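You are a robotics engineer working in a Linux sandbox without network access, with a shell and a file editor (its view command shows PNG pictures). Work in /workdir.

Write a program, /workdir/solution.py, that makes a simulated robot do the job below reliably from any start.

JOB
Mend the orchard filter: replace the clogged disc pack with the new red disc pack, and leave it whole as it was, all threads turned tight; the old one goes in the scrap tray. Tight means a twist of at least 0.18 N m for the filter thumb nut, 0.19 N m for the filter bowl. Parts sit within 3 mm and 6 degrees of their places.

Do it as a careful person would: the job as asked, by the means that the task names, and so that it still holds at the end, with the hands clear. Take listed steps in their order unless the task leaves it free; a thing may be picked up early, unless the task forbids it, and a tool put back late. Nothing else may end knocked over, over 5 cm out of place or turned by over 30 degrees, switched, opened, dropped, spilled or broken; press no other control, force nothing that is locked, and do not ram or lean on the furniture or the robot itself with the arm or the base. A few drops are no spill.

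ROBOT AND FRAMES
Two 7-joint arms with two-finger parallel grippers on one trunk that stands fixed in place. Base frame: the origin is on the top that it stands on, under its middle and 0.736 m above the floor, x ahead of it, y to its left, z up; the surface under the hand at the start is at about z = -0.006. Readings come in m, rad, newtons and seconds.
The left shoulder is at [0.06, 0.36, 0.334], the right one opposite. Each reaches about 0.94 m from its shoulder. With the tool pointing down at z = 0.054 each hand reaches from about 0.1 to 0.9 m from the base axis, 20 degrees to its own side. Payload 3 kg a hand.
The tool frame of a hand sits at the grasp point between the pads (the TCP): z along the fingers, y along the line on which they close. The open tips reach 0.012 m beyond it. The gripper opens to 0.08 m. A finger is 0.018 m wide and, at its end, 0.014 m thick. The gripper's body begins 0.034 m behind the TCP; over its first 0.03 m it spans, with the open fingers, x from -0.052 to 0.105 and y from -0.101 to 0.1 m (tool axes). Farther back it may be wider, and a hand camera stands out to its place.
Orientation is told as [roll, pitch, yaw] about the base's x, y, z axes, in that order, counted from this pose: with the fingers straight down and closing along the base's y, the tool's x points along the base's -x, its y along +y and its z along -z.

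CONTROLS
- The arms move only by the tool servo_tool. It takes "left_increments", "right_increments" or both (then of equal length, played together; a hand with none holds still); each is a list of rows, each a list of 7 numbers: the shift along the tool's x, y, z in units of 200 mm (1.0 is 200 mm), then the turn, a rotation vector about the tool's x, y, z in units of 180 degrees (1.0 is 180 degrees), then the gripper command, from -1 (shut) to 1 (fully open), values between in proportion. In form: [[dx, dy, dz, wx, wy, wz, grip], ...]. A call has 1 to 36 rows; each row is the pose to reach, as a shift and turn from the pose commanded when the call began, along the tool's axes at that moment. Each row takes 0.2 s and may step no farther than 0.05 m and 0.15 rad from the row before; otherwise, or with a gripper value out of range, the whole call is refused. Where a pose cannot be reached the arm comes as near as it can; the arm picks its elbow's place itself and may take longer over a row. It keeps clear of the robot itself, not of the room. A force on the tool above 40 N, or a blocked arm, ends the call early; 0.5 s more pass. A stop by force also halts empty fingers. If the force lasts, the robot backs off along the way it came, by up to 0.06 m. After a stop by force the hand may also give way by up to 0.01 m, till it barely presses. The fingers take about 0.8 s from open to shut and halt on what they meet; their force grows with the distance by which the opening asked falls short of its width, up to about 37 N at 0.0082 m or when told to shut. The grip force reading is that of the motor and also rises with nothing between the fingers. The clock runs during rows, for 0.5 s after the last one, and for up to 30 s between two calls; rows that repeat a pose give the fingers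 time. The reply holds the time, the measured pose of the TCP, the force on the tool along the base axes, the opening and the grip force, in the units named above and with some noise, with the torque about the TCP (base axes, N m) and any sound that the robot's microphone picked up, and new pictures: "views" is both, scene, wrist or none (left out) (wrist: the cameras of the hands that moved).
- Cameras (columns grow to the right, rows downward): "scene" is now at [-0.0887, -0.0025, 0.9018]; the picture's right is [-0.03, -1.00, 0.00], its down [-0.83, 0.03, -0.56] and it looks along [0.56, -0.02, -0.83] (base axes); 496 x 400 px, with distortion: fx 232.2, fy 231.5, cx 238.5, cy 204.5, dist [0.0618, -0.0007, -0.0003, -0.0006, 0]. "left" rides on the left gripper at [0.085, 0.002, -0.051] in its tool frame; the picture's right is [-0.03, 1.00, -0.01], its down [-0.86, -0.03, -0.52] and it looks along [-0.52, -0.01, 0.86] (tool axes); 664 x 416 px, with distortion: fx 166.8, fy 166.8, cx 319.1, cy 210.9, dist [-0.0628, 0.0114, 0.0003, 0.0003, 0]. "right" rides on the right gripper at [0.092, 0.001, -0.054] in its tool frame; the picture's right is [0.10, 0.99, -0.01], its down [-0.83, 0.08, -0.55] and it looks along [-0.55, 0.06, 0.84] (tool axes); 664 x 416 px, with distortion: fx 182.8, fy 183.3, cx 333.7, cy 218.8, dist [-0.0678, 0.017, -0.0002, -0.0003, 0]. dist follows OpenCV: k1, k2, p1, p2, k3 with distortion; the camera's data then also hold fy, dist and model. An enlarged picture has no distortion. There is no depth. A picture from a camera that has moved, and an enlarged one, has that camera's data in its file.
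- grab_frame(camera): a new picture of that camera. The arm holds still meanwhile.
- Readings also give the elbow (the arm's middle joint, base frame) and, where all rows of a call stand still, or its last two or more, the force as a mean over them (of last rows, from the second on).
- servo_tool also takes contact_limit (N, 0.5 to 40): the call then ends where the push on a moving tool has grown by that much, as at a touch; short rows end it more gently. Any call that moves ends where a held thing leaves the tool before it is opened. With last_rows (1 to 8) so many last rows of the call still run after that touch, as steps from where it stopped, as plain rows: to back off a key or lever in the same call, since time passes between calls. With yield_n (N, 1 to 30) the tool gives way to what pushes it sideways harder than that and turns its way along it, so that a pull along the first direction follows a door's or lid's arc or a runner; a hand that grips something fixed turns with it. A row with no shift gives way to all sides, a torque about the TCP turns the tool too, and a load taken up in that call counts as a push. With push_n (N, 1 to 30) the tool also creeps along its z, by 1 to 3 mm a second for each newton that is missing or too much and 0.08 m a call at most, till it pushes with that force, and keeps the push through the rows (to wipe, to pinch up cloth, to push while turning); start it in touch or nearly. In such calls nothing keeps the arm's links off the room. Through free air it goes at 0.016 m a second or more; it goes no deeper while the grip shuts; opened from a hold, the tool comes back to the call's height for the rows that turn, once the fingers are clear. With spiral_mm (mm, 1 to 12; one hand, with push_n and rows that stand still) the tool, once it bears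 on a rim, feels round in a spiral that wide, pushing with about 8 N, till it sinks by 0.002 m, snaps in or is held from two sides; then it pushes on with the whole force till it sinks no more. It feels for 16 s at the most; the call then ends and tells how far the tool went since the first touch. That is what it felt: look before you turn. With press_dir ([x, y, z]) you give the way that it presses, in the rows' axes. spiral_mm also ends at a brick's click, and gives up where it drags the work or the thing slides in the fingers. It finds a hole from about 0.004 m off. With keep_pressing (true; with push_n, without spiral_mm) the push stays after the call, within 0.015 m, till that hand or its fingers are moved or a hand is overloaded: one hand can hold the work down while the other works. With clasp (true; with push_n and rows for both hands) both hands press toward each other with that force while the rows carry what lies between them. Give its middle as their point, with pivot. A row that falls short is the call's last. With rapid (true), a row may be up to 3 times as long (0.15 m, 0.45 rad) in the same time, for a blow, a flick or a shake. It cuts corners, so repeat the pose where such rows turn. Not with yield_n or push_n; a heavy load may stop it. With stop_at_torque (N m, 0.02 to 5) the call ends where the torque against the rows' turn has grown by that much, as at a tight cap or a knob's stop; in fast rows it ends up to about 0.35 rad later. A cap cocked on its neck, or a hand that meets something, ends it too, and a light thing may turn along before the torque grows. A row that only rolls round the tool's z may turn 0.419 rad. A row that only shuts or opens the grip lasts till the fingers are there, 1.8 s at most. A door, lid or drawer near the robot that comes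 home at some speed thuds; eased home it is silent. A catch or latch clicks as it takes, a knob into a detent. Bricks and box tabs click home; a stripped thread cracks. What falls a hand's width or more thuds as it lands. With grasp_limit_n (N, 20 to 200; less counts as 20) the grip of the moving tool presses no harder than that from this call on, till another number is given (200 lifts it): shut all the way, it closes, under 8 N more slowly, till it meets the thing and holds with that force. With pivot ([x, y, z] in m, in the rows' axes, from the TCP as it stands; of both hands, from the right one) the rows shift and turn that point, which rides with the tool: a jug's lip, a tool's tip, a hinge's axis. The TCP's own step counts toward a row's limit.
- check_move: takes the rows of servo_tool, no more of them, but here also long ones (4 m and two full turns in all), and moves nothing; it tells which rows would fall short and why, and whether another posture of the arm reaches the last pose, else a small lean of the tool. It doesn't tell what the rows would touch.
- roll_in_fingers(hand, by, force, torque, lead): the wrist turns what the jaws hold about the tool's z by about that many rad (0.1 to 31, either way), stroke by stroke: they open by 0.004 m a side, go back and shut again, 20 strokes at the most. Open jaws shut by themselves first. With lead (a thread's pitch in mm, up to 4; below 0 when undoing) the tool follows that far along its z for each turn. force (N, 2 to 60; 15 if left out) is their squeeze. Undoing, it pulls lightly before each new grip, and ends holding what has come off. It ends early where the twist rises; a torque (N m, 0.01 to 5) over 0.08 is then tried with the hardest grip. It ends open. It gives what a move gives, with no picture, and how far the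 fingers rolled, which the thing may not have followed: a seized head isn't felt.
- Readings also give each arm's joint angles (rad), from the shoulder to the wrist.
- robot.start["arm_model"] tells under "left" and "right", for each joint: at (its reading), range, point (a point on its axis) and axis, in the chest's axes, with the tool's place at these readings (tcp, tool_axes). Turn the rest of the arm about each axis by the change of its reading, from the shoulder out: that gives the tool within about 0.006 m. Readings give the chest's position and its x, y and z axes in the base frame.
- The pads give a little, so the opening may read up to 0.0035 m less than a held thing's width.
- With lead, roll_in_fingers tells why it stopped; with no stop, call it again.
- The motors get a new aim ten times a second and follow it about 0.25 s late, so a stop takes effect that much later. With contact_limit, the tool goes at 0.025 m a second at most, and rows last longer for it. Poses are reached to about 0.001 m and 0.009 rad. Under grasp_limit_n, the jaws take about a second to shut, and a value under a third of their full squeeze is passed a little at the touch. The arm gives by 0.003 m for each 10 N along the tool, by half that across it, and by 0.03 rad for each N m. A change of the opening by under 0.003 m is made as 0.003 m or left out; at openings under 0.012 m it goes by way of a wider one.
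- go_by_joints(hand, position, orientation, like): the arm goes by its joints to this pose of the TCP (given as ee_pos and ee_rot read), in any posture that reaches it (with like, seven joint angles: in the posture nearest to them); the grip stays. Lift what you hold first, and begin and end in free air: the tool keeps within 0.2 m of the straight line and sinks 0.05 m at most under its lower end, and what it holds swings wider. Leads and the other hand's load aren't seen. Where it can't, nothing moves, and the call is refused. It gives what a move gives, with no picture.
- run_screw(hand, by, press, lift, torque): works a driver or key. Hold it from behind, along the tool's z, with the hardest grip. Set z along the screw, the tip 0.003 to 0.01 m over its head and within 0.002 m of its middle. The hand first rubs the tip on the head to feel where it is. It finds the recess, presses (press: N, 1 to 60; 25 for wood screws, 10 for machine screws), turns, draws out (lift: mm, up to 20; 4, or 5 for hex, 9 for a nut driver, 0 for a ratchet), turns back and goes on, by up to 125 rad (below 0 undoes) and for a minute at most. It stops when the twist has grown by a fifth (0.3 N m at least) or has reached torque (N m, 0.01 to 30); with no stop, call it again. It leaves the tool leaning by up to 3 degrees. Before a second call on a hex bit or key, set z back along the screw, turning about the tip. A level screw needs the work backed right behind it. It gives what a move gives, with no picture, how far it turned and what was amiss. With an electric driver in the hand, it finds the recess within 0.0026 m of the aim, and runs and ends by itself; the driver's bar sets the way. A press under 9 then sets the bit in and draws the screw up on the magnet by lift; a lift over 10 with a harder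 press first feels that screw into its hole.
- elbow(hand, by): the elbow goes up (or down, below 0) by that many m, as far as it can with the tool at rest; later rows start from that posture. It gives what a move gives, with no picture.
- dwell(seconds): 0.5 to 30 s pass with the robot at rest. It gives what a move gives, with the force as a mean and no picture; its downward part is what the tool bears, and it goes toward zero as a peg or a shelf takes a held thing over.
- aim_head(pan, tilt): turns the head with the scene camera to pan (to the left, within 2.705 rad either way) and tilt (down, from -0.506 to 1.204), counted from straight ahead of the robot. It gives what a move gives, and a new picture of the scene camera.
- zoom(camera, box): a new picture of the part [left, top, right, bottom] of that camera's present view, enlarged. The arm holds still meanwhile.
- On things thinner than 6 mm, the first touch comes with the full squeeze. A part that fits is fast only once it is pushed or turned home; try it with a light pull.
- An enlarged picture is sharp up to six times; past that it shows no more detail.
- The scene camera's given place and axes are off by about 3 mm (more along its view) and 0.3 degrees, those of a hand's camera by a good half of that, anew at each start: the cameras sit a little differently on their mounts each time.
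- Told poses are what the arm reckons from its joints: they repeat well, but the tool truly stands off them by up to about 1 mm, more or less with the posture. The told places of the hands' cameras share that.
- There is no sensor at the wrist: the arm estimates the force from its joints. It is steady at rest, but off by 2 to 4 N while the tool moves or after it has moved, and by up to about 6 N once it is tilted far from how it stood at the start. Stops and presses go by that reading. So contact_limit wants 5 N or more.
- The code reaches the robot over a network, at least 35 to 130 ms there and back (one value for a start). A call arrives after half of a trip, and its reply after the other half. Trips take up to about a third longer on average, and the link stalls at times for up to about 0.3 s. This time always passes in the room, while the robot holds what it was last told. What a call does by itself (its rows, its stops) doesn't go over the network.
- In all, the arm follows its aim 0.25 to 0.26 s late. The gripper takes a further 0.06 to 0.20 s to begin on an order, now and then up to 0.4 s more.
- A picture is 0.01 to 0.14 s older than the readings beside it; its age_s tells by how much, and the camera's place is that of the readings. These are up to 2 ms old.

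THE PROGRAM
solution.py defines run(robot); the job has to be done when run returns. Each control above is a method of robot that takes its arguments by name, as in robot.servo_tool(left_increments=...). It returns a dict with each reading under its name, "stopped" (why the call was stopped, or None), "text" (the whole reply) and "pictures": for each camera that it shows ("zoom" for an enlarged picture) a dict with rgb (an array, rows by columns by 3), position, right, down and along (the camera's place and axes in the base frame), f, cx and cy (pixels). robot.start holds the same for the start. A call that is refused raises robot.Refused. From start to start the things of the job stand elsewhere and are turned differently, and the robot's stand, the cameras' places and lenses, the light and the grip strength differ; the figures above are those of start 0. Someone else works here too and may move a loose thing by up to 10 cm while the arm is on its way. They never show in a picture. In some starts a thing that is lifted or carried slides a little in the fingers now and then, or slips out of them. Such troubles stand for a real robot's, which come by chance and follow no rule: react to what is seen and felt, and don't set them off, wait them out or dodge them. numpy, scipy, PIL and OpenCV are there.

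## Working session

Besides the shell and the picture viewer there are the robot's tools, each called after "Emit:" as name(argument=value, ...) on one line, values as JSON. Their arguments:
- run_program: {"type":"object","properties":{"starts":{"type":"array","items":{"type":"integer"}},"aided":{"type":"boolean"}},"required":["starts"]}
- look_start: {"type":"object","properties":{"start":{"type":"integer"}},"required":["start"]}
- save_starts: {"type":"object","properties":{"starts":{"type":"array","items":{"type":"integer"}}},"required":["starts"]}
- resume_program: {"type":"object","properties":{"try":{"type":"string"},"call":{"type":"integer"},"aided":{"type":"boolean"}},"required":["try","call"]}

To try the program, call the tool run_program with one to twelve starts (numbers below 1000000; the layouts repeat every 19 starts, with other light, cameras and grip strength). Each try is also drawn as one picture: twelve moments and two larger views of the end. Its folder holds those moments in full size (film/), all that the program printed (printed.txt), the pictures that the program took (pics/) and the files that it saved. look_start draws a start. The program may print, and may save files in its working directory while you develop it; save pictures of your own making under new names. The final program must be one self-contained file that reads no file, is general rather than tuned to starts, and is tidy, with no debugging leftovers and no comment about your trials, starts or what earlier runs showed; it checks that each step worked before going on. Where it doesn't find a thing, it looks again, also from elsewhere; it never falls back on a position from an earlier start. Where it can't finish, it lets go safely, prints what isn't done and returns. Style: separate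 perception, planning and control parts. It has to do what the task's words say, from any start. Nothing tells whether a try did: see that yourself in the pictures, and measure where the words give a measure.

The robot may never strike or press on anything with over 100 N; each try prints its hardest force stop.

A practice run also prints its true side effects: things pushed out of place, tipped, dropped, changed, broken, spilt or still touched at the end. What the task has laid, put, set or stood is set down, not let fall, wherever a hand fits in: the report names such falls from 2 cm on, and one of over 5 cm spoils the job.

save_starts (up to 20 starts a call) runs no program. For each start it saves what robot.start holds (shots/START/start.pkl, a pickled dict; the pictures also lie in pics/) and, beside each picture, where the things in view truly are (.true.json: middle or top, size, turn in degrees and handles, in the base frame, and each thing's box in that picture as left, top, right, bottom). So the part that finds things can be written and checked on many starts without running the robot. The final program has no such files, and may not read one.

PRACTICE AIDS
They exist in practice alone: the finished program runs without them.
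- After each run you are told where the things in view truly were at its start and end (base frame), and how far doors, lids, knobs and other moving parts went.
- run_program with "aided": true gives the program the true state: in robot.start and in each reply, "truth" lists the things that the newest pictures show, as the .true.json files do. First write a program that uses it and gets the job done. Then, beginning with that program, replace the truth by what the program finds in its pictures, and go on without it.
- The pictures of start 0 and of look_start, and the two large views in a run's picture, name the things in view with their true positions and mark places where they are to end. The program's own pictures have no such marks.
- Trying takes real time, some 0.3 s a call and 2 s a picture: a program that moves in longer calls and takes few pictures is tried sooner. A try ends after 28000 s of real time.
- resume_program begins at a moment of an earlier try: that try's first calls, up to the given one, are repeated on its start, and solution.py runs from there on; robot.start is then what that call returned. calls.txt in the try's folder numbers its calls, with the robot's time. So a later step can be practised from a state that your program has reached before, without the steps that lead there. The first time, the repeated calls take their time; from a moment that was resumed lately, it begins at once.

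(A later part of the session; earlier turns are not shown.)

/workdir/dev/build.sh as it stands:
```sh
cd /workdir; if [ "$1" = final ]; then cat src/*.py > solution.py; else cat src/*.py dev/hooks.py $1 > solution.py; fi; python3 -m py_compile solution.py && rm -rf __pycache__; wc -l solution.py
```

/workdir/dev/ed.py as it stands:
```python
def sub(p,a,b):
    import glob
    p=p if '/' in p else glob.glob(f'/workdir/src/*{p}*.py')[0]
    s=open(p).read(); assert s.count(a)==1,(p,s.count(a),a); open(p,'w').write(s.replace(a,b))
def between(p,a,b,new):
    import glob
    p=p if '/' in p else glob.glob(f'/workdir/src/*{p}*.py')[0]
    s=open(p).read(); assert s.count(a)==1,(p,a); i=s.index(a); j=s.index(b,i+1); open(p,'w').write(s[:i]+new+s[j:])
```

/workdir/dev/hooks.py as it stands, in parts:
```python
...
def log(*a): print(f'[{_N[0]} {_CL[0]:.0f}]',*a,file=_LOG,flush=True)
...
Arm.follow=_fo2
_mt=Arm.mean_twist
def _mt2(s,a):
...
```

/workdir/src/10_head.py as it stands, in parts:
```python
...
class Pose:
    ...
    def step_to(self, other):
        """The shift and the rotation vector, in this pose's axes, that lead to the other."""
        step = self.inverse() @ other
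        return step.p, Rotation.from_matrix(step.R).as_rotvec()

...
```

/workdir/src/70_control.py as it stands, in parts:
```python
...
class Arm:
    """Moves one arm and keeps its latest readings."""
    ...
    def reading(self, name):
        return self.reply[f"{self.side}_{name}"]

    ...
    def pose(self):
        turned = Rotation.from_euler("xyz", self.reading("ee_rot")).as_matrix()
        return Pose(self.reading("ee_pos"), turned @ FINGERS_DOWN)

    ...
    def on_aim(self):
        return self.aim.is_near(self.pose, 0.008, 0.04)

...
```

Emit:
run_program(starts=[1000,1001,1002,1003,1004,1005,1006,1007,1008,1009,1010,1011])

```text
start 1000: the program ran to its end; ended at 898 s after 566 calls; force stops 0; side effects: none; picture: runs/038_start1000/film.png
truly, at the start (base frame, m): filter head middle [0.328, -0.057, 0.076], turned 131.0 degrees; red disc pack middle [0.542, -0.136, 0.017], turned 141.0 degrees; yellow disc pack middle [0.328, -0.057, 0.099], turned 131.0 degrees; blue disc pack middle [0.328, -0.057, 0.121], turned 131.0 degrees; filter collar middle [0.328, -0.057, 0.137], turned 131.0 degrees; filter thumb nut middle [0.328, -0.057, 0.151], turned -79.0 degrees; filter bowl middle [0.328, -0.057, 0.126], turned 57.0 degrees; clogged disc pack middle [0.328, -0.057, 0.077], turned 131.0 degrees; filter scrap top [0.194, 0.13, 0.002], turned 152.0 degrees; filter spares board middle [0.56, -0.077, 0.007], turned 180.0 degrees; orange t-shirt middle [0.558, -0.506, 0.036], its own corners (two of the hem, then the upper outer ends) [[0.598, -0.452, 0.006], [0.566, -0.499, 0.006], [0.462, -0.473, 0.005], [0.652, -0.51, 0.005]], the middle of its top edge [0.485, -0.58, 0.006], 21% lying open; small wash basket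 middle [0.548, -0.503, 0.031], turned 142.0 degrees
truly, at the end (base frame, m): filter head middle [0.328, -0.057, 0.076], turned 131.0 degrees; red disc pack middle [0.327, -0.057, 0.077], turned -174.0 degrees; yellow disc pack middle [0.328, -0.057, 0.099], turned 128.0 degrees; blue disc pack middle [0.328, -0.057, 0.121], turned 115.0 degrees; filter collar middle [0.327, -0.057, 0.137], turned 136.0 degrees; filter thumb nut middle [0.328, -0.057, 0.15], turned -139.0 degrees; filter bowl middle [0.328, -0.057, 0.124], turned -48.0 degrees; clogged disc pack middle [0.193, 0.13, 0.013], turned 101.0 degrees; filter scrap top [0.194, 0.13, 0.002], turned 152.0 degrees; orange t-shirt middle [0.558, -0.506, 0.036], its own corners (two of the hem, then the upper outer ends) [[0.598, -0.452, 0.006], [0.566, -0.499, 0.006], [0.462, -0.473, 0.005], [0.652, -0.51, 0.005]], the middle of its top edge [0.485, -0.58, 0.006], 21% lying open; small wash basket middle [0.548, -0.503, 0.031], turned 142.0 degrees
Trying again, since a part slipped out of the fingers.
The filter is mended, and the clogged pack is in the tray.

start 1001: the program ran to its end; ended at 770 s after 516 calls; force stops 0; side effects: none; picture: runs/038_start1001/film.png
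truly, at the start (base frame, m): filter head middle [0.411, -0.013, 0.076], turned 150.0 degrees; red disc pack middle [0.516, -0.211, 0.017], turned 134.0 degrees; yellow disc pack middle [0.411, -0.013, 0.099], turned 150.0 degrees; blue disc pack middle [0.411, -0.013, 0.121], turned 150.0 degrees; filter collar middle [0.411, -0.013, 0.137], turned 150.0 degrees; filter thumb nut middle [0.411, -0.013, 0.151], turned -159.0 degrees; filter bowl middle [0.411, -0.013, 0.125], turned 38.0 degrees; clogged disc pack middle [0.411, -0.013, 0.077], turned 150.0 degrees; filter scrap top [0.292, 0.162, 0.002], turned 125.0 degrees; filter spares board middle [0.566, -0.225, 0.007], turned 171.0 degrees; scrap tray middle [0.292, 0.162, 0.013], turned 125.0 degrees
truly, at the end (base frame, m): filter head middle [0.411, -0.013, 0.076], turned 150.0 degrees; red disc pack middle [0.41, -0.013, 0.077], turned -106.0 degrees; yellow disc pack middle [0.41, -0.013, 0.099], turned 142.0 degrees; blue disc pack middle [0.411, -0.013, 0.121], turned 135.0 degrees; filter collar middle [0.411, -0.013, 0.136], turned 150.0 degrees; filter thumb nut middle [0.411, -0.013, 0.149], turned -124.0 degrees; filter bowl middle [0.411, -0.013, 0.123], turned -6.0 degrees; clogged disc pack middle [0.303, 0.172, 0.013], turned 55.0 degrees; filter scrap top [0.292, 0.162, 0.002], turned 125.0 degrees; orange t-shirt middle [0.528, -0.577, 0.035], its own corners (two of the hem, then the upper outer ends) [[0.576, -0.53, 0.005], [0.538, -0.571, 0.005], [0.439, -0.531, 0.005], [0.621, -0.596, 0.005]], the middle of its top edge [0.445, -0.64, 0.005], 21% lying open; small wash basket middle [0.519, -0.573, 0.031], turned 133.0 degrees
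The filter is mended, and the clogged pack is in the tray.

start 1002: the program ran to its end; ended at 852 s after 628 calls; force stops 0; side effects: none; picture: runs/038_start1002/film.png
truly, at the start (base frame, m): filter head middle [0.476, -0.082, 0.074], turned 119.0 degrees; red disc pack middle [0.581, -0.275, 0.015], turned 119.0 degrees; yellow disc pack middle [0.476, -0.082, 0.097], turned 119.0 degrees; blue disc pack middle [0.476, -0.082, 0.119], turned 119.0 degrees; filter collar middle [0.476, -0.082, 0.135], turned 119.0 degrees; filter thumb nut middle [0.476, -0.082, 0.148], turned 119.0 degrees; filter bowl middle [0.476, -0.082, 0.124], turned 105.0 degrees; clogged disc pack middle [0.476, -0.082, 0.075], turned 119.0 degrees; filter scrap top [0.421, 0.192, 0.0], turned 113.0 degrees; filter spares board middle [0.54, -0.29, 0.005], turned 138.0 degrees
truly, at the end (base frame, m): filter head middle [0.476, -0.082, 0.074], turned 119.0 degrees; red disc pack middle [0.476, -0.082, 0.075], turned -111.0 degrees; yellow disc pack middle [0.476, -0.082, 0.097], turned 104.0 degrees; blue disc pack middle [0.476, -0.082, 0.119], turned 119.0 degrees; filter collar middle [0.476, -0.082, 0.135], turned 135.0 degrees; filter thumb nut middle [0.476, -0.082, 0.148], turned 57.0 degrees; filter bowl middle [0.476, -0.082, 0.122], turned 10.0 degrees; clogged disc pack middle [0.423, 0.192, 0.011], turned -136.0 degrees; filter scrap top [0.421, 0.192, 0.0], turned 113.0 degrees; orange t-shirt middle [0.335, -0.586, 0.033], its own corners (two of the hem, then the upper outer ends) [[0.4, -0.568, 0.004], [0.347, -0.585, 0.003], [0.28, -0.502, 0.003], [0.407, -0.647, 0.003]], the middle of its top edge [0.233, -0.6, 0.004],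 21% lying open; small wash basket middle [0.329, -0.577, 0.029], turned 104.0 degrees
Trying again, since the arm was held up.
The filter is mended, and the clogged pack is in the tray.

start 1003: the program ran to its end; ended at 858 s after 585 calls; force stops 0; side effects: none; picture: runs/038_start1003/film.png
truly, at the start (base frame, m): filter head middle [0.406, 0.083, 0.075], turned 162.0 degrees; red disc pack middle [0.534, -0.085, 0.015], turned 133.0 degrees; yellow disc pack middle [0.406, 0.083, 0.097], turned 162.0 degrees; blue disc pack middle [0.406, 0.083, 0.119], turned 162.0 degrees; filter collar middle [0.406, 0.083, 0.135], turned 162.0 degrees; filter thumb nut middle [0.406, 0.083, 0.15], turned 82.0 degrees; filter bowl middle [0.406, 0.083, 0.122], turned 162.0 degrees; clogged disc pack middle [0.406, 0.083, 0.075], turned 162.0 degrees; filter scrap top [0.149, 0.143, 0.0], turned 128.0 degrees; filter spares board middle [0.569, -0.087, 0.005], turned -162.0 degrees
truly, at the end (base frame, m): filter head middle [0.406, 0.083, 0.075], turned 162.0 degrees; red disc pack middle [0.406, 0.084, 0.075], turned 180.0 degrees; yellow disc pack middle [0.406, 0.084, 0.097], turned 162.0 degrees; blue disc pack middle [0.406, 0.084, 0.119], turned -108.0 degrees; filter collar middle [0.406, 0.083, 0.135], turned -94.0 degrees; filter thumb nut middle [0.406, 0.083, 0.148], turned -168.0 degrees; filter bowl middle [0.406, 0.083, 0.122], turned 71.0 degrees; clogged disc pack middle [0.17, 0.141, 0.011], turned 53.0 degrees; filter scrap top [0.15, 0.143, 0.0], turned 128.0 degrees
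Trying again, since a part slipped out of the fingers.
The filter is mended, and the clogged pack is in the tray.

start 1004: the program ran to its end; ended at 923 s after 643 calls; force stops 0; side effects: none; picture: runs/038_start1004/film.png
truly, at the start (base frame, m): filter head middle [0.415, -0.022, 0.077], turned 124.0 degrees; red disc pack middle [0.614, -0.109, 0.016], turned 155.0 degrees; yellow disc pack middle [0.415, -0.022, 0.099], turned 124.0 degrees; blue disc pack middle [0.415, -0.022, 0.121], turned 124.0 degrees; filter collar middle [0.415, -0.022, 0.137], turned 124.0 degrees; filter thumb nut middle [0.415, -0.022, 0.151], turned -138.0 degrees; filter bowl middle [0.415, -0.022, 0.124], turned 124.0 degrees; clogged disc pack middle [0.415, -0.022, 0.077], turned 124.0 degrees; filter scrap top [0.195, 0.214, 0.002], turned 160.0 degrees; filter spares board middle [0.603, -0.187, 0.007], turned 92.0 degrees; orchard filter leaflet middle [0.238, -0.211, 0.131], turned 139.0 degrees; orange t-shirt middle [0.555, -0.533, 0.036], its own corners (two of the hem, then the upper outer ends) [[0.599, -0.482, 0.006], [0.564, -0.526, 0.006], [0.462, -0.493, 0.005], [0.649, -0.543, 0.005]], the middle of its top edge [0.478, -0.602, 0.006], 21% lying open
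truly, at the end (base frame, m): filter head middle [0.413, -0.024, 0.077], turned 124.0 degrees; red disc pack middle [0.413, -0.024, 0.077], turned -121.0 degrees; yellow disc pack middle [0.413, -0.024, 0.099], turned 127.0 degrees; blue disc pack middle [0.414, -0.024, 0.121], turned 104.0 degrees; filter collar middle [0.414, -0.024, 0.137], turned -137.0 degrees; filter thumb nut middle [0.413, -0.024, 0.15], turned -166.0 degrees; filter bowl middle [0.413, -0.024, 0.124], turned -37.0 degrees; clogged disc pack middle [0.194, 0.213, 0.013], turned 4.0 degrees; filter scrap top [0.195, 0.214, 0.002], turned 160.0 degrees; orange t-shirt middle [0.555, -0.533, 0.036], its own corners (two of the hem, then the upper outer ends) [[0.599, -0.482, 0.006], [0.564, -0.526, 0.006], [0.462, -0.493, 0.005], [0.649, -0.543, 0.005]], the middle of its top edge [0.478, -0.602, 0.006], 21% lying open; small wash basket middle [0.545, -0.529, 0.031], turned 138.0 degrees
Trying again, since a part slipped out of the fingers.
Trying again, since the arm was held up.
Trying again, since the bowl caught on its way down.
Trying again, since a part slipped out of the fingers.
The filter is mended, and the clogged pack is in the tray.

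start 1005: the program ran to its end; ended at 909 s after 605 calls; force stops 0; side effects: none; picture: runs/038_start1005/film.png
truly, at the start (base frame, m): filter head middle [0.437, -0.033, 0.068], turned 99.0 degrees; red disc pack middle [0.582, -0.209, 0.006], turned 114.0 degrees; yellow disc pack middle [0.437, -0.033, 0.091], turned 99.0 degrees; blue disc pack middle [0.437, -0.033, 0.113], turned 99.0 degrees; filter collar middle [0.437, -0.033, 0.129], turned 99.0 degrees; filter thumb nut middle [0.437, -0.033, 0.142], turned 99.0 degrees; filter bowl middle [0.437, -0.033, 0.116], turned 99.0 degrees; clogged disc pack middle [0.437, -0.033, 0.069], turned 99.0 degrees; filter scrap top [0.427, 0.191, -0.006], turned 117.0 degrees; filter spares board middle [0.507, -0.268, -0.001], turned 92.0 degrees; scrap tray middle [0.427, 0.191, 0.005], turned 117.0 degrees
truly, at the end (base frame, m): filter head middle [0.437, -0.033, 0.068], turned 99.0 degrees; red disc pack middle [0.437, -0.033, 0.069], turned -147.0 degrees; yellow disc pack middle [0.437, -0.033, 0.091], turned 98.0 degrees; blue disc pack middle [0.437, -0.033, 0.113], turned -127.0 degrees; filter collar middle [0.437, -0.033, 0.129], turned 98.0 degrees; filter thumb nut middle [0.437, -0.033, 0.142], turned 53.0 degrees; filter bowl middle [0.437, -0.033, 0.116], turned 77.0 degrees; clogged disc pack middle [0.44, 0.177, 0.005], turned 115.0 degrees; filter scrap top [0.427, 0.191, -0.006], turned 117.0 degrees; orange t-shirt middle [0.308, -0.6, 0.028], its own corners (two of the hem, then the upper outer ends) [[0.374, -0.583, -0.002], [0.32, -0.599, -0.002], [0.254, -0.515, -0.003], [0.38, -0.662, -0.003]], the middle of its top edge [0.206, -0.613, -0.002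], 21% lying open; small wash basket middle [0.303, -0.591, 0.023], turned 103.0 degrees
Trying again, since the bowl found no footing.
The filter is mended, and the clogged pack is in the tray.

start 1006: the program ran to its end; ended at 780 s after 541 calls; force stops 0; side effects: none; picture: runs/038_start1006/film.png
truly, at the start (base frame, m): filter head middle [0.521, -0.073, 0.075], turned 100.0 degrees; red disc pack middle [0.561, -0.29, 0.015], turned 100.0 degrees; yellow disc pack middle [0.521, -0.073, 0.097], turned 100.0 degrees; blue disc pack middle [0.521, -0.073, 0.119], turned 100.0 degrees; filter collar middle [0.521, -0.073, 0.135], turned 100.0 degrees; filter thumb nut middle [0.521, -0.073, 0.149], turned -132.0 degrees; filter bowl middle [0.521, -0.073, 0.123], turned 170.0 degrees; clogged disc pack middle [0.521, -0.073, 0.075], turned 100.0 degrees; filter scrap top [0.394, 0.211, 0.0], turned 115.0 degrees; scrap tray middle [0.394, 0.211, 0.011], turned 115.0 degrees; filter spares board middle [0.511, -0.312, 0.005], turned 46.0 degrees
truly, at the end (base frame, m): filter head middle [0.521, -0.073, 0.075], turned 100.0 degrees; red disc pack middle [0.522, -0.073, 0.075], turned 135.0 degrees; yellow disc pack middle [0.522, -0.073, 0.097], turned 115.0 degrees; blue disc pack middle [0.521, -0.073, 0.119], turned 114.0 degrees; filter collar middle [0.522, -0.073, 0.135], turned 70.0 degrees; filter thumb nut middle [0.521, -0.073, 0.148], turned -170.0 degrees; filter bowl middle [0.521, -0.073, 0.122], turned 11.0 degrees; clogged disc pack middle [0.385, 0.205, 0.011], turned -169.0 degrees; filter scrap top [0.394, 0.211, 0.0], turned 115.0 degrees; orange t-shirt middle [0.295, -0.566, 0.034], its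 own corners (two of the hem, then the upper outer ends) [[0.36, -0.548, 0.004], [0.307, -0.565, 0.004], [0.24, -0.482, 0.003], [0.368, -0.627, 0.003]], the middle of its top edge [0.193, -0.58, 0.004], 21% lying open; small wash basket middle [0.289, -0.557, 0.029], turned 104.0 degrees
The filter is mended, and the clogged pack is in the tray.

start 1007: the program ran to its end; ended at 815 s after 561 calls; force stops 0; side effects: none; picture: runs/038_start1007/film.png
truly, at the start (base frame, m): filter head middle [0.483, -0.097, 0.073], turned 63.0 degrees; red disc pack middle [0.483, -0.333, 0.013], turned 76.0 degrees; yellow disc pack middle [0.483, -0.097, 0.095], turned 63.0 degrees; blue disc pack middle [0.483, -0.097, 0.117], turned 63.0 degrees; filter collar middle [0.483, -0.097, 0.133], turned 63.0 degrees; filter thumb nut middle [0.483, -0.097, 0.149], turned 52.0 degrees; filter bowl middle [0.483, -0.097, 0.12], turned 63.0 degrees; clogged disc pack middle [0.483, -0.097, 0.073], turned 63.0 degrees; filter scrap top [0.532, 0.11, -0.002], turned 92.0 degrees; filter spares board middle [0.538, -0.293, 0.003], turned 39.0 degrees; scrap tray middle [0.532, 0.11, 0.009], turned 92.0 degrees; orchard filter leaflet middle [0.222, 0.004, 0.127], turned 97.0 degrees
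truly, at the end (base frame, m): filter head middle [0.482, -0.098, 0.073], turned 63.0 degrees; red disc pack middle [0.482, -0.098, 0.073], turned 120.0 degrees; yellow disc pack middle [0.482, -0.098, 0.095], turned 17.0 degrees; blue disc pack middle [0.483, -0.098, 0.117], turned 105.0 degrees; filter collar middle [0.483, -0.098, 0.133], turned 107.0 degrees; filter thumb nut middle [0.482, -0.098, 0.146], turned -140.0 degrees; filter bowl middle [0.482, -0.098, 0.12], turned -11.0 degrees; clogged disc pack middle [0.522, 0.109, 0.009], turned 138.0 degrees; filter scrap top [0.532, 0.11, -0.002], turned 92.0 degrees; orange t-shirt middle [0.201, -0.621, 0.03], its own corners (two of the hem, then the upper outer ends) [[0.271, -0.623, 0.002], [0.213, -0.622, 0.002], [0.174, -0.524, 0.001], [0.254, -0.712, 0.001]], the middle of its top edge [0.097, -0.603, 0.002], 22% lying open
Trying again, since the blue disc pack caught on its way down.
Trying again, since the arm was held up.
The filter is mended, and the clogged pack is in the tray.

start 1008: the program ran to its end; ended at 898 s after 595 calls; force stops 0; side effects: none; picture: runs/038_start1008/film.png
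truly, at the start (base frame, m): filter head middle [0.49, -0.037, 0.078], turned 129.0 degrees; red disc pack middle [0.525, -0.292, 0.018], turned 100.0 degrees; yellow disc pack middle [0.49, -0.037, 0.1], turned 129.0 degrees; blue disc pack middle [0.49, -0.037, 0.122], turned 129.0 degrees; filter collar middle [0.49, -0.037, 0.138], turned 129.0 degrees; filter thumb nut middle [0.49, -0.037, 0.153], turned -101.0 degrees; filter bowl middle [0.49, -0.037, 0.127], turned -21.0 degrees; clogged disc pack middle [0.49, -0.037, 0.078], turned 129.0 degrees; filter scrap top [0.405, 0.178, 0.003], turned 92.0 degrees; filter spares board middle [0.536, -0.327, 0.008], turned 107.0 degrees; scrap tray middle [0.405, 0.178, 0.014], turned 92.0 degrees
truly, at the end (base frame, m): filter head middle [0.49, -0.037, 0.078], turned 129.0 degrees; red disc pack middle [0.489, -0.038, 0.078], turned 98.0 degrees; yellow disc pack middle [0.49, -0.037, 0.1], turned 99.0 degrees; blue disc pack middle [0.49, -0.037, 0.122], turned 113.0 degrees; filter collar middle [0.49, -0.038, 0.138], turned 128.0 degrees; filter thumb nut middle [0.49, -0.037, 0.151], turned 65.0 degrees; filter bowl middle [0.49, -0.037, 0.125], turned 109.0 degrees; clogged disc pack middle [0.418, 0.179, 0.014], turned 42.0 degrees; filter scrap top [0.405, 0.178, 0.003], turned 92.0 degrees; orange t-shirt middle [0.308, -0.594, 0.037], its own corners (two of the hem, then the upper outer ends) [[0.373, -0.578, 0.007], [0.319, -0.594, 0.007], [0.255, -0.509, 0.006], [0.378, -0.657, 0.006]], the middle of its top edge [0.205, -0.606, 0.007], 21% lying open; small wash basket middle [0.302, -0.586, 0.032], turned 103.0 degrees
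Trying again, since a part slipped out of the fingers.
Trying again, since a part slipped out of the fingers.
Trying again, since a part slipped out of the fingers.
The filter is mended, and the clogged pack is in the tray.

start 1009: the program ran to its end; ended at 870 s after 579 calls; force stops 0; side effects: none; picture: runs/038_start1009/film.png
truly, at the start (base frame, m): filter head middle [0.519, -0.046, 0.077], turned 117.0 degrees; red disc pack middle [0.526, -0.272, 0.016], turned 106.0 degrees; yellow disc pack middle [0.519, -0.046, 0.1], turned 117.0 degrees; blue disc pack middle [0.519, -0.046, 0.122], turned 117.0 degrees; filter collar middle [0.519, -0.046, 0.138], turned 117.0 degrees; filter thumb nut middle [0.519, -0.046, 0.15], turned 117.0 degrees; filter bowl middle [0.519, -0.046, 0.125], turned -150.0 degrees; clogged disc pack middle [0.519, -0.046, 0.078], turned 117.0 degrees; filter scrap top [0.485, 0.227, 0.003], turned 108.0 degrees; scrap tray middle [0.485, 0.227, 0.014], turned 108.0 degrees
truly, at the end (base frame, m): filter head middle [0.519, -0.046, 0.077], turned 117.0 degrees; red disc pack middle [0.519, -0.046, 0.078], turned 90.0 degrees; yellow disc pack middle [0.519, -0.046, 0.1], turned 112.0 degrees; blue disc pack middle [0.52, -0.046, 0.122], turned 117.0 degrees; filter collar middle [0.519, -0.046, 0.137], turned -108.0 degrees; filter thumb nut middle [0.519, -0.046, 0.15], turned -25.0 degrees; filter bowl middle [0.519, -0.046, 0.124], turned 39.0 degrees; clogged disc pack middle [0.485, 0.228, 0.014], turned 176.0 degrees; filter scrap top [0.485, 0.227, 0.003], turned 108.0 degrees; orange t-shirt middle [0.275, -0.551, 0.035], its own corners (two of the hem, then the upper outer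 ends) [[0.344, -0.541, 0.006], [0.287, -0.551, 0.006], [0.231, -0.46, 0.006], [0.342, -0.626, 0.006]], the middle of its top edge [0.17, -0.551, 0.006], 22% lying open; small wash basket middle [0.277, -0.546, 0.032], turned 97.0 degrees
The filter is mended, and the clogged pack is in the tray.

start 1010: the program ran to its end; ended at 894 s after 600 calls; force stops 0; side effects: none; picture: runs/038_start1010/film.png
truly, at the start (base frame, m): filter head middle [0.317, -0.025, 0.07], turned 134.0 degrees; red disc pack middle [0.471, -0.183, 0.003], turned 134.0 degrees; filter collar middle [0.317, -0.025, 0.131], turned 134.0 degrees; filter thumb nut middle [0.317, -0.025, 0.145], turned -74.0 degrees; filter bowl middle [0.317, -0.025, 0.117], turned 134.0 degrees; filter scrap top [0.177, 0.25, -0.004], turned 125.0 degrees; filter spares board middle [0.556, -0.139, 0.001], turned 148.0 degrees
truly, at the end (base frame, m): filter head middle [0.317, -0.025, 0.07], turned 134.0 degrees; red disc pack middle [0.316, -0.025, 0.071], turned -166.0 degrees; yellow disc pack middle [0.317, -0.025, 0.093], turned 119.0 degrees; blue disc pack middle [0.317, -0.025, 0.115], turned 71.0 degrees; filter collar middle [0.317, -0.026, 0.131], turned 119.0 degrees; filter thumb nut middle [0.317, -0.025, 0.144], turned -165.0 degrees; filter bowl middle [0.317, -0.025, 0.117], turned -145.0 degrees; clogged disc pack middle [0.194, 0.226, 0.007], turned -1.0 degrees; filter scrap top [0.177, 0.25, -0.004], turned 125.0 degrees; orange t-shirt middle [0.522, -0.522, 0.029], its own corners (two of the hem, then the upper outer ends) [[0.567, -0.472, -0.001], [0.531, -0.516, -0.001], [0.43, -0.481, -0.001], [0.616, -0.535, -0.001]], the middle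 of its top edge [0.443, -0.59, 0.0], 21% lying open; small wash basket middle [0.512, -0.518, 0.025], turned 137.0 degrees
The filter is mended, and the clogged pack is in the tray.

start 1011: the program ran to its end; ended at 818 s after 544 calls; force stops 0; side effects: none; picture: runs/038_start1011/film.png
truly, at the start (base frame, m): filter head middle [0.592, -0.045, 0.071], turned 101.0 degrees; red disc pack middle [0.506, -0.27, 0.01], turned 92.0 degrees; yellow disc pack middle [0.592, -0.045, 0.094], turned 101.0 degrees; blue disc pack middle [0.592, -0.045, 0.116], turned 101.0 degrees; filter collar middle [0.592, -0.045, 0.132], turned 101.0 degrees; filter thumb nut middle [0.592, -0.045, 0.146], turned -54.0 degrees; filter bowl middle [0.592, -0.045, 0.119], turned 101.0 degrees; clogged disc pack middle [0.592, -0.045, 0.072], turned 101.0 degrees; filter scrap top [0.461, 0.184, -0.003], turned 111.0 degrees; filter spares board middle [0.587, -0.242, 0.002], turned 144.0 degrees
truly, at the end (base frame, m): filter head middle [0.592, -0.045, 0.071], turned 101.0 degrees; red disc pack middle [0.592, -0.045, 0.072], turned 174.0 degrees; yellow disc pack middle [0.593, -0.045, 0.094], turned 57.0 degrees; blue disc pack middle [0.593, -0.045, 0.116], turned 175.0 degrees; filter collar middle [0.593, -0.046, 0.132], turned -168.0 degrees; filter thumb nut middle [0.592, -0.045, 0.145], turned 128.0 degrees; filter bowl middle [0.592, -0.045, 0.119], turned -156.0 degrees; clogged disc pack middle [0.457, 0.175, 0.008], turned 147.0 degrees; filter scrap top [0.461, 0.184, -0.003], turned 111.0 degrees; orange t-shirt middle [0.299, -0.586, 0.031], its own corners (two of the hem, then the upper outer ends) [[0.365, -0.571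, 0.001], [0.311, -0.586, 0.001], [0.247, -0.5, 0.0], [0.369, -0.65, 0.0]], the middle of its top edge [0.196, -0.597, 0.001], 21% lying open; small wash basket middle [0.294, -0.577, 0.026], turned 102.0 degrees
The filter is mended, and the clogged pack is in the tray.
```

```bash
cd /workdir && cp solution.py my/final_038.py; head -5 runs/038_start1002/calls.txt | cut -c1-300; for s in 1002 1004 1005 1007 1008; do echo == $s; cut -c1-200 runs/038_start$s/calls.txt | grep -v -E "zoom|check_move" | grep -i -E "dwell|left the|stopped|reach|thud" | head -30; done
```

```text
1 1.3 s servo_tool
2 6.2 s servo_tool
3 10.6 s servo_tool
4 11.4 s servo_tool
5 11.4 s check_move
== 1002
622 841.9 s dwell
== 1004
511 732.4 s dwell
519 738.7 s dwell
536 762.4 s dwell
== 1005
== 1007
286 453.9 s dwell
== 1008
```

View /workdir/runs/038_start1008/film.png

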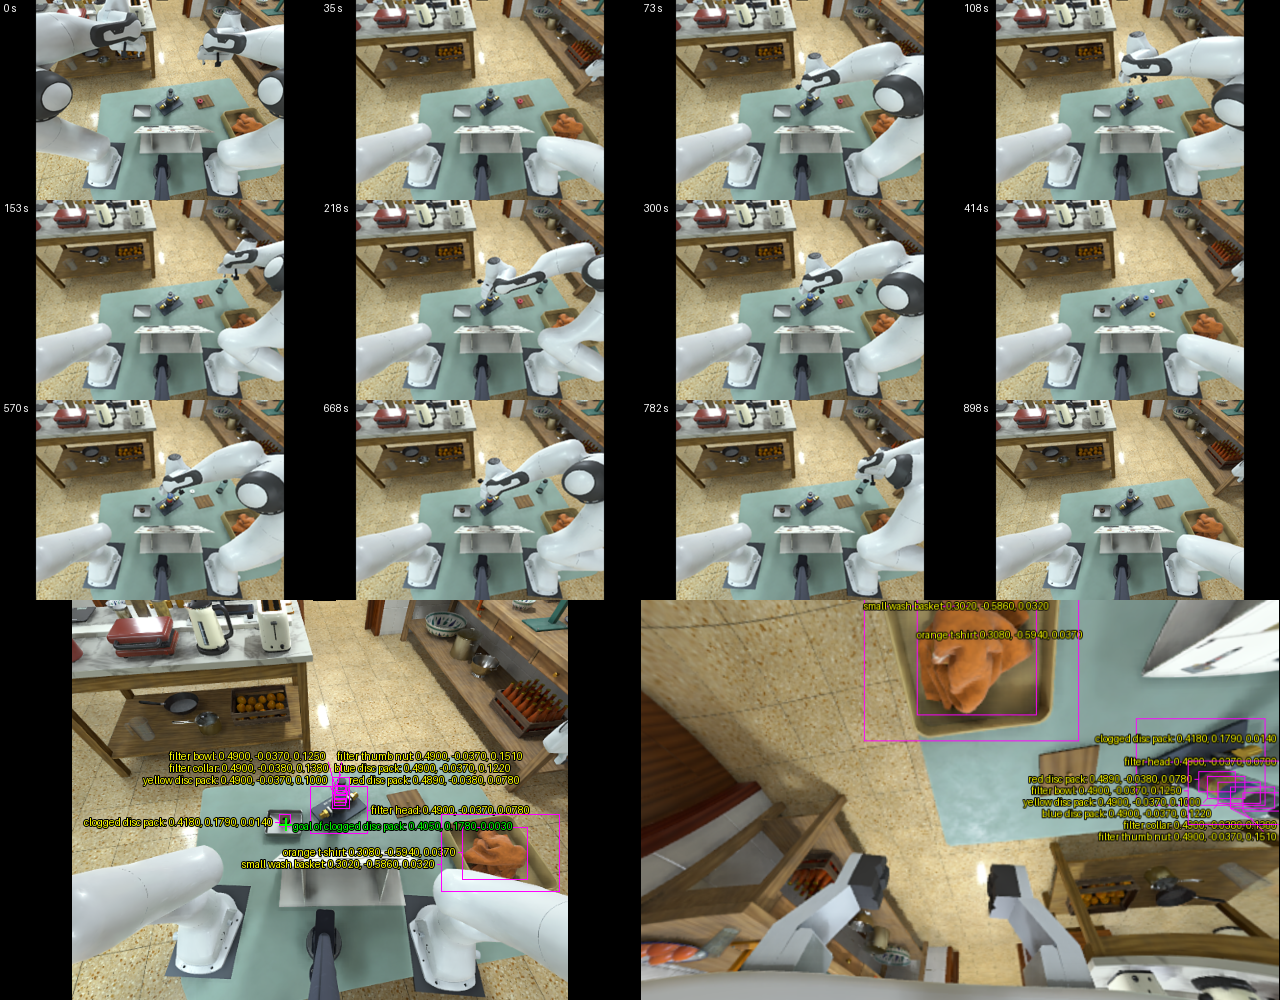

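```bash
cd /workdir && python3 - <<'E'
exec(open('/workdir/dev/ed.py').read())
sub('/workdir/dev/hooks.py','_mt=Arm.mean_twist','''_oa=Arm.on_aim.fget
def _oa2(s):
    r=_oa(s)
    if not r:
        d,a=s.aim.step_to(s.pose); log('   OFFAIM mm',1000*(s.pose.p-s.aim.p),'mrad',1000*a,'F',np.array(s.reading('wrist_force')),'q',s.angles)
    return r
Arm.on_aim=property(_oa2)
_mt=Arm.mean_twist''')
E
sh dev/build.sh
```

```text
1769 solution.py
```

Emit:
run_program(starts=[1002,1004,1005,1007,1008], aided=true)

```text
start 1002: the program ran to its end; ended at 901 s after 624 calls; force stops 0; side effects: none; picture: runs/039_start1002/film.png
truly, at the start (base frame, m): filter head middle [0.476, -0.082, 0.074], turned 119.0 degrees; red disc pack middle [0.581, -0.275, 0.015], turned 119.0 degrees; yellow disc pack middle [0.476, -0.082, 0.097], turned 119.0 degrees; blue disc pack middle [0.476, -0.082, 0.119], turned 119.0 degrees; filter collar middle [0.476, -0.082, 0.135], turned 119.0 degrees; filter thumb nut middle [0.476, -0.082, 0.148], turned 119.0 degrees; filter bowl middle [0.476, -0.082, 0.124], turned 105.0 degrees; clogged disc pack middle [0.476, -0.082, 0.075], turned 119.0 degrees; filter scrap top [0.421, 0.192, 0.0], turned 113.0 degrees; filter spares board middle [0.54, -0.29, 0.005], turned 138.0 degrees
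truly, at the end (base frame, m): filter head middle [0.476, -0.083, 0.074], turned 119.0 degrees; red disc pack middle [0.476, -0.082, 0.075], turned -107.0 degrees; yellow disc pack middle [0.476, -0.082, 0.097], turned 104.0 degrees; blue disc pack middle [0.476, -0.082, 0.119], turned 120.0 degrees; filter collar middle [0.476, -0.082, 0.135], turned 134.0 degrees; filter thumb nut middle [0.476, -0.083, 0.148], turned 70.0 degrees; filter bowl middle [0.476, -0.083, 0.122], turned 18.0 degrees; clogged disc pack middle [0.432, 0.194, 0.011], turned 44.0 degrees; filter scrap top [0.421, 0.192, 0.0], turned 113.0 degrees; orange t-shirt middle [0.335, -0.586, 0.033], its own corners (two of the hem, then the upper outer ends) [[0.4, -0.568, 0.004], [0.347, -0.585, 0.003], [0.28, -0.502, 0.003], [0.407, -0.647, 0.003]], the middle of its top edge [0.233, -0.6, 0.004], 21% lying open; small wash basket middle [0.329, -0.577, 0.029], turned 104.0 degrees
The filter is mended, and the clogged pack is in the tray.

start 1004: the program ran to its end; ended at 1320 s after 834 calls; force stops 0; side effects: none; picture: runs/039_start1004/film.png
truly, at the start (base frame, m): filter head middle [0.415, -0.022, 0.077], turned 124.0 degrees; red disc pack middle [0.614, -0.109, 0.016], turned 155.0 degrees; yellow disc pack middle [0.415, -0.022, 0.099], turned 124.0 degrees; blue disc pack middle [0.415, -0.022, 0.121], turned 124.0 degrees; filter collar middle [0.415, -0.022, 0.137], turned 124.0 degrees; filter thumb nut middle [0.415, -0.022, 0.151], turned -138.0 degrees; filter bowl middle [0.415, -0.022, 0.124], turned 124.0 degrees; clogged disc pack middle [0.415, -0.022, 0.077], turned 124.0 degrees; filter scrap top [0.195, 0.214, 0.002], turned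 160.0 degrees; filter spares board middle [0.603, -0.187, 0.007], turned 92.0 degrees; orchard filter leaflet middle [0.238, -0.211, 0.131], turned 139.0 degrees; orange t-shirt middle [0.555, -0.533, 0.036], its own corners (two of the hem, then the upper outer ends) [[0.599, -0.482, 0.006], [0.564, -0.526, 0.006], [0.462, -0.493, 0.005], [0.649, -0.543, 0.005]], the middle of its top edge [0.478, -0.602, 0.006], 21% lying open
truly, at the end (base frame, m): filter head middle [0.415, -0.022, 0.077], turned 124.0 degrees; red disc pack middle [0.415, -0.022, 0.077], turned 102.0 degrees; yellow disc pack middle [0.415, -0.022, 0.099], turned 151.0 degrees; blue disc pack middle [0.415, -0.022, 0.121], turned 131.0 degrees; filter collar middle [0.415, -0.022, 0.137], turned -132.0 degrees; filter thumb nut middle [0.415, -0.022, 0.15], turned -165.0 degrees; filter bowl middle [0.807, -0.211, 0.027], turned -51.0 degrees; clogged disc pack middle [0.195, 0.213, 0.013], turned 3.0 degrees; filter scrap top [0.195, 0.214, 0.002], turned 160.0 degrees; orange t-shirt middle [0.555, -0.533, 0.036], its own corners (two of the hem, then the upper outer ends) [[0.599, -0.482, 0.006], [0.564, -0.526, 0.006], [0.462, -0.493, 0.005], [0.649, -0.543, 0.005]], the middle of its top edge [0.478, -0.602, 0.006], 21% lying open; small wash basket middle [0.545, -0.529, 0.031], turned 138.0 degrees
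Trying again, since a part slipped out of the fingers.
Trying again, since a part slipped out of the fingers.
Trying again, since a part slipped out of the fingers.
Trying again, since the bowl is not to be found within reach.
Trying again, since the bowl is not to be found within reach.
Trying again, since the bowl is not to be found within reach.
Trying again, since the bowl is not to be found within reach.
Could not fit the bowl, since the bowl is not to be found within reach.
Not done: the bowl is not on the filter.

start 1005: the program ran to its end; ended at 1060 s after 653 calls; force stops 0; side effects: none; picture: runs/039_start1005/film.png
truly, at the start (base frame, m): filter head middle [0.437, -0.033, 0.068], turned 99.0 degrees; red disc pack middle [0.582, -0.209, 0.006], turned 114.0 degrees; yellow disc pack middle [0.437, -0.033, 0.091], turned 99.0 degrees; blue disc pack middle [0.437, -0.033, 0.113], turned 99.0 degrees; filter collar middle [0.437, -0.033, 0.129], turned 99.0 degrees; filter thumb nut middle [0.437, -0.033, 0.142], turned 99.0 degrees; filter bowl middle [0.437, -0.033, 0.116], turned 99.0 degrees; clogged disc pack middle [0.437, -0.033, 0.069], turned 99.0 degrees; filter scrap top [0.427, 0.191, -0.006], turned 117.0 degrees; filter spares board middle [0.507, -0.268, -0.001], turned 92.0 degrees; scrap tray middle [0.427, 0.191, 0.005], turned 117.0 degrees
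truly, at the end (base frame, m): filter head middle [0.437, -0.033, 0.068], turned 99.0 degrees; red disc pack middle [0.438, -0.033, 0.069], turned -149.0 degrees; yellow disc pack middle [0.341, -0.174, 0.011], turned -163.0 degrees; blue disc pack middle [0.581, -0.02, 0.001], turned -126.0 degrees; filter collar middle [0.54, 0.06, -0.005], turned 54.0 degrees; filter thumb nut middle [0.601, -0.1, -0.002], turned 19.0 degrees; filter bowl middle [0.66, -0.42, 0.06], turned -141.0 degrees; clogged disc pack middle [0.441, 0.178, 0.005], turned 113.0 degrees; filter scrap top [0.427, 0.191, -0.006], turned 117.0 degrees; orange t-shirt middle [0.308, -0.6, 0.028], its own corners (two of the hem, then the upper outer ends) [[0.374, -0.583, -0.002], [0.32, -0.599, -0.002], [0.254, -0.515, -0.003], [0.38, -0.662, -0.003]], the middle of its top edge [0.206, -0.613, -0.002], 21% lying open; small wash basket middle [0.303, -0.591, 0.023], turned 103.0 degrees
Trying again, since a part slipped out of the fingers.
Trying again, since the yellow disc pack is not to be found within reach.
Trying again, since the yellow disc pack is not to be found within reach.
Trying again, since the yellow disc pack is not to be found within reach.
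Trying again, since the yellow disc pack is not to be found within reach.
Could not fit the yellow disc pack, since the yellow disc pack is not to be found within reach.
Not done: the yellow disc pack is not on the filter.
Not done: the blue disc pack is not on the filter.
Not done: the collar is not on the filter.
Not done: the thumb nut is not on the filter.
Not done: the bowl is not on the filter.

start 1007: the program ran to its end; ended at 835 s after 586 calls; force stops 0; side effects: none; picture: runs/039_start1007/film.png
truly, at the start (base frame, m): filter head middle [0.483, -0.097, 0.073], turned 63.0 degrees; red disc pack middle [0.483, -0.333, 0.013], turned 76.0 degrees; yellow disc pack middle [0.483, -0.097, 0.095], turned 63.0 degrees; blue disc pack middle [0.483, -0.097, 0.117], turned 63.0 degrees; filter collar middle [0.483, -0.097, 0.133], turned 63.0 degrees; filter thumb nut middle [0.483, -0.097, 0.149], turned 52.0 degrees; filter bowl middle [0.483, -0.097, 0.12], turned 63.0 degrees; clogged disc pack middle [0.483, -0.097, 0.073], turned 63.0 degrees; filter scrap top [0.532, 0.11, -0.002], turned 92.0 degrees; filter spares board middle [0.538, -0.293, 0.003], turned 39.0 degrees; scrap tray middle [0.532, 0.11, 0.009], turned 92.0 degrees; orchard filter leaflet middle [0.222, 0.004, 0.127], turned 97.0 degrees
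truly, at the end (base frame, m): filter head middle [0.483, -0.097, 0.073], turned 63.0 degrees; red disc pack middle [0.483, -0.097, 0.073], turned 121.0 degrees; yellow disc pack middle [0.483, -0.097, 0.095], turned 18.0 degrees; blue disc pack middle [0.483, -0.098, 0.117], turned -82.0 degrees; filter collar middle [0.483, -0.097, 0.133], turned 80.0 degrees; filter thumb nut middle [0.483, -0.097, 0.146], turned -122.0 degrees; filter bowl middle [0.483, -0.097, 0.12], turned -158.0 degrees; clogged disc pack middle [0.522, 0.109, 0.009], turned 138.0 degrees; filter scrap top [0.532, 0.11, -0.002], turned 92.0 degrees; orange t-shirt middle [0.201, -0.621, 0.03], its own corners (two of the hem, then the upper outer ends) [[0.271, -0.623, 0.002], [0.213, -0.622, 0.002], [0.174, -0.524, 0.001], [0.254, -0.712, 0.001]], the middle of its top edge [0.097, -0.603, 0.002], 22% lying open; small wash basket middle [0.208, -0.626, 0.027], turned 86.0 degrees
Trying again, since a part slipped out of the fingers.
The filter is mended, and the clogged pack is in the tray.

start 1008: the program ran to its end; ended at 809 s after 535 calls; force stops 0; side effects: none; picture: runs/039_start1008/film.png
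truly, at the start (base frame, m): filter head middle [0.49, -0.037, 0.078], turned 129.0 degrees; red disc pack middle [0.525, -0.292, 0.018], turned 100.0 degrees; yellow disc pack middle [0.49, -0.037, 0.1], turned 129.0 degrees; blue disc pack middle [0.49, -0.037, 0.122], turned 129.0 degrees; filter collar middle [0.49, -0.037, 0.138], turned 129.0 degrees; filter thumb nut middle [0.49, -0.037, 0.153], turned -101.0 degrees; filter bowl middle [0.49, -0.037, 0.127], turned -21.0 degrees; clogged disc pack middle [0.49, -0.037, 0.078], turned 129.0 degrees; filter scrap top [0.405, 0.178, 0.003], turned 92.0 degrees; filter spares board middle [0.536, -0.327, 0.008], turned 107.0 degrees; scrap tray middle [0.405, 0.178, 0.014], turned 92.0 degrees
truly, at the end (base frame, m): filter head middle [0.49, -0.037, 0.078], turned 129.0 degrees; red disc pack middle [0.49, -0.037, 0.078], turned -139.0 degrees; yellow disc pack middle [0.49, -0.037, 0.1], turned 134.0 degrees; blue disc pack middle [0.491, -0.037, 0.122], turned -147.0 degrees; filter collar middle [0.49, -0.037, 0.138], turned -141.0 degrees; filter thumb nut middle [0.49, -0.037, 0.151], turned -50.0 degrees; filter bowl middle [0.49, -0.037, 0.125], turned -121.0 degrees; clogged disc pack middle [0.408, 0.178, 0.014], turned 43.0 degrees; filter scrap top [0.405, 0.178, 0.003], turned 92.0 degrees; orange t-shirt middle [0.308, -0.594, 0.037], its own corners (two of the hem, then the upper outer ends) [[0.373, -0.578, 0.007], [0.319, -0.594, 0.007], [0.255, -0.509, 0.006], [0.378, -0.657, 0.006]], the middle of its top edge [0.205, -0.606, 0.007], 21% lying open; small wash basket middle [0.302, -0.586, 0.032], turned 103.0 degrees
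The filter is mended, and the clogged pack is in the tray.
```

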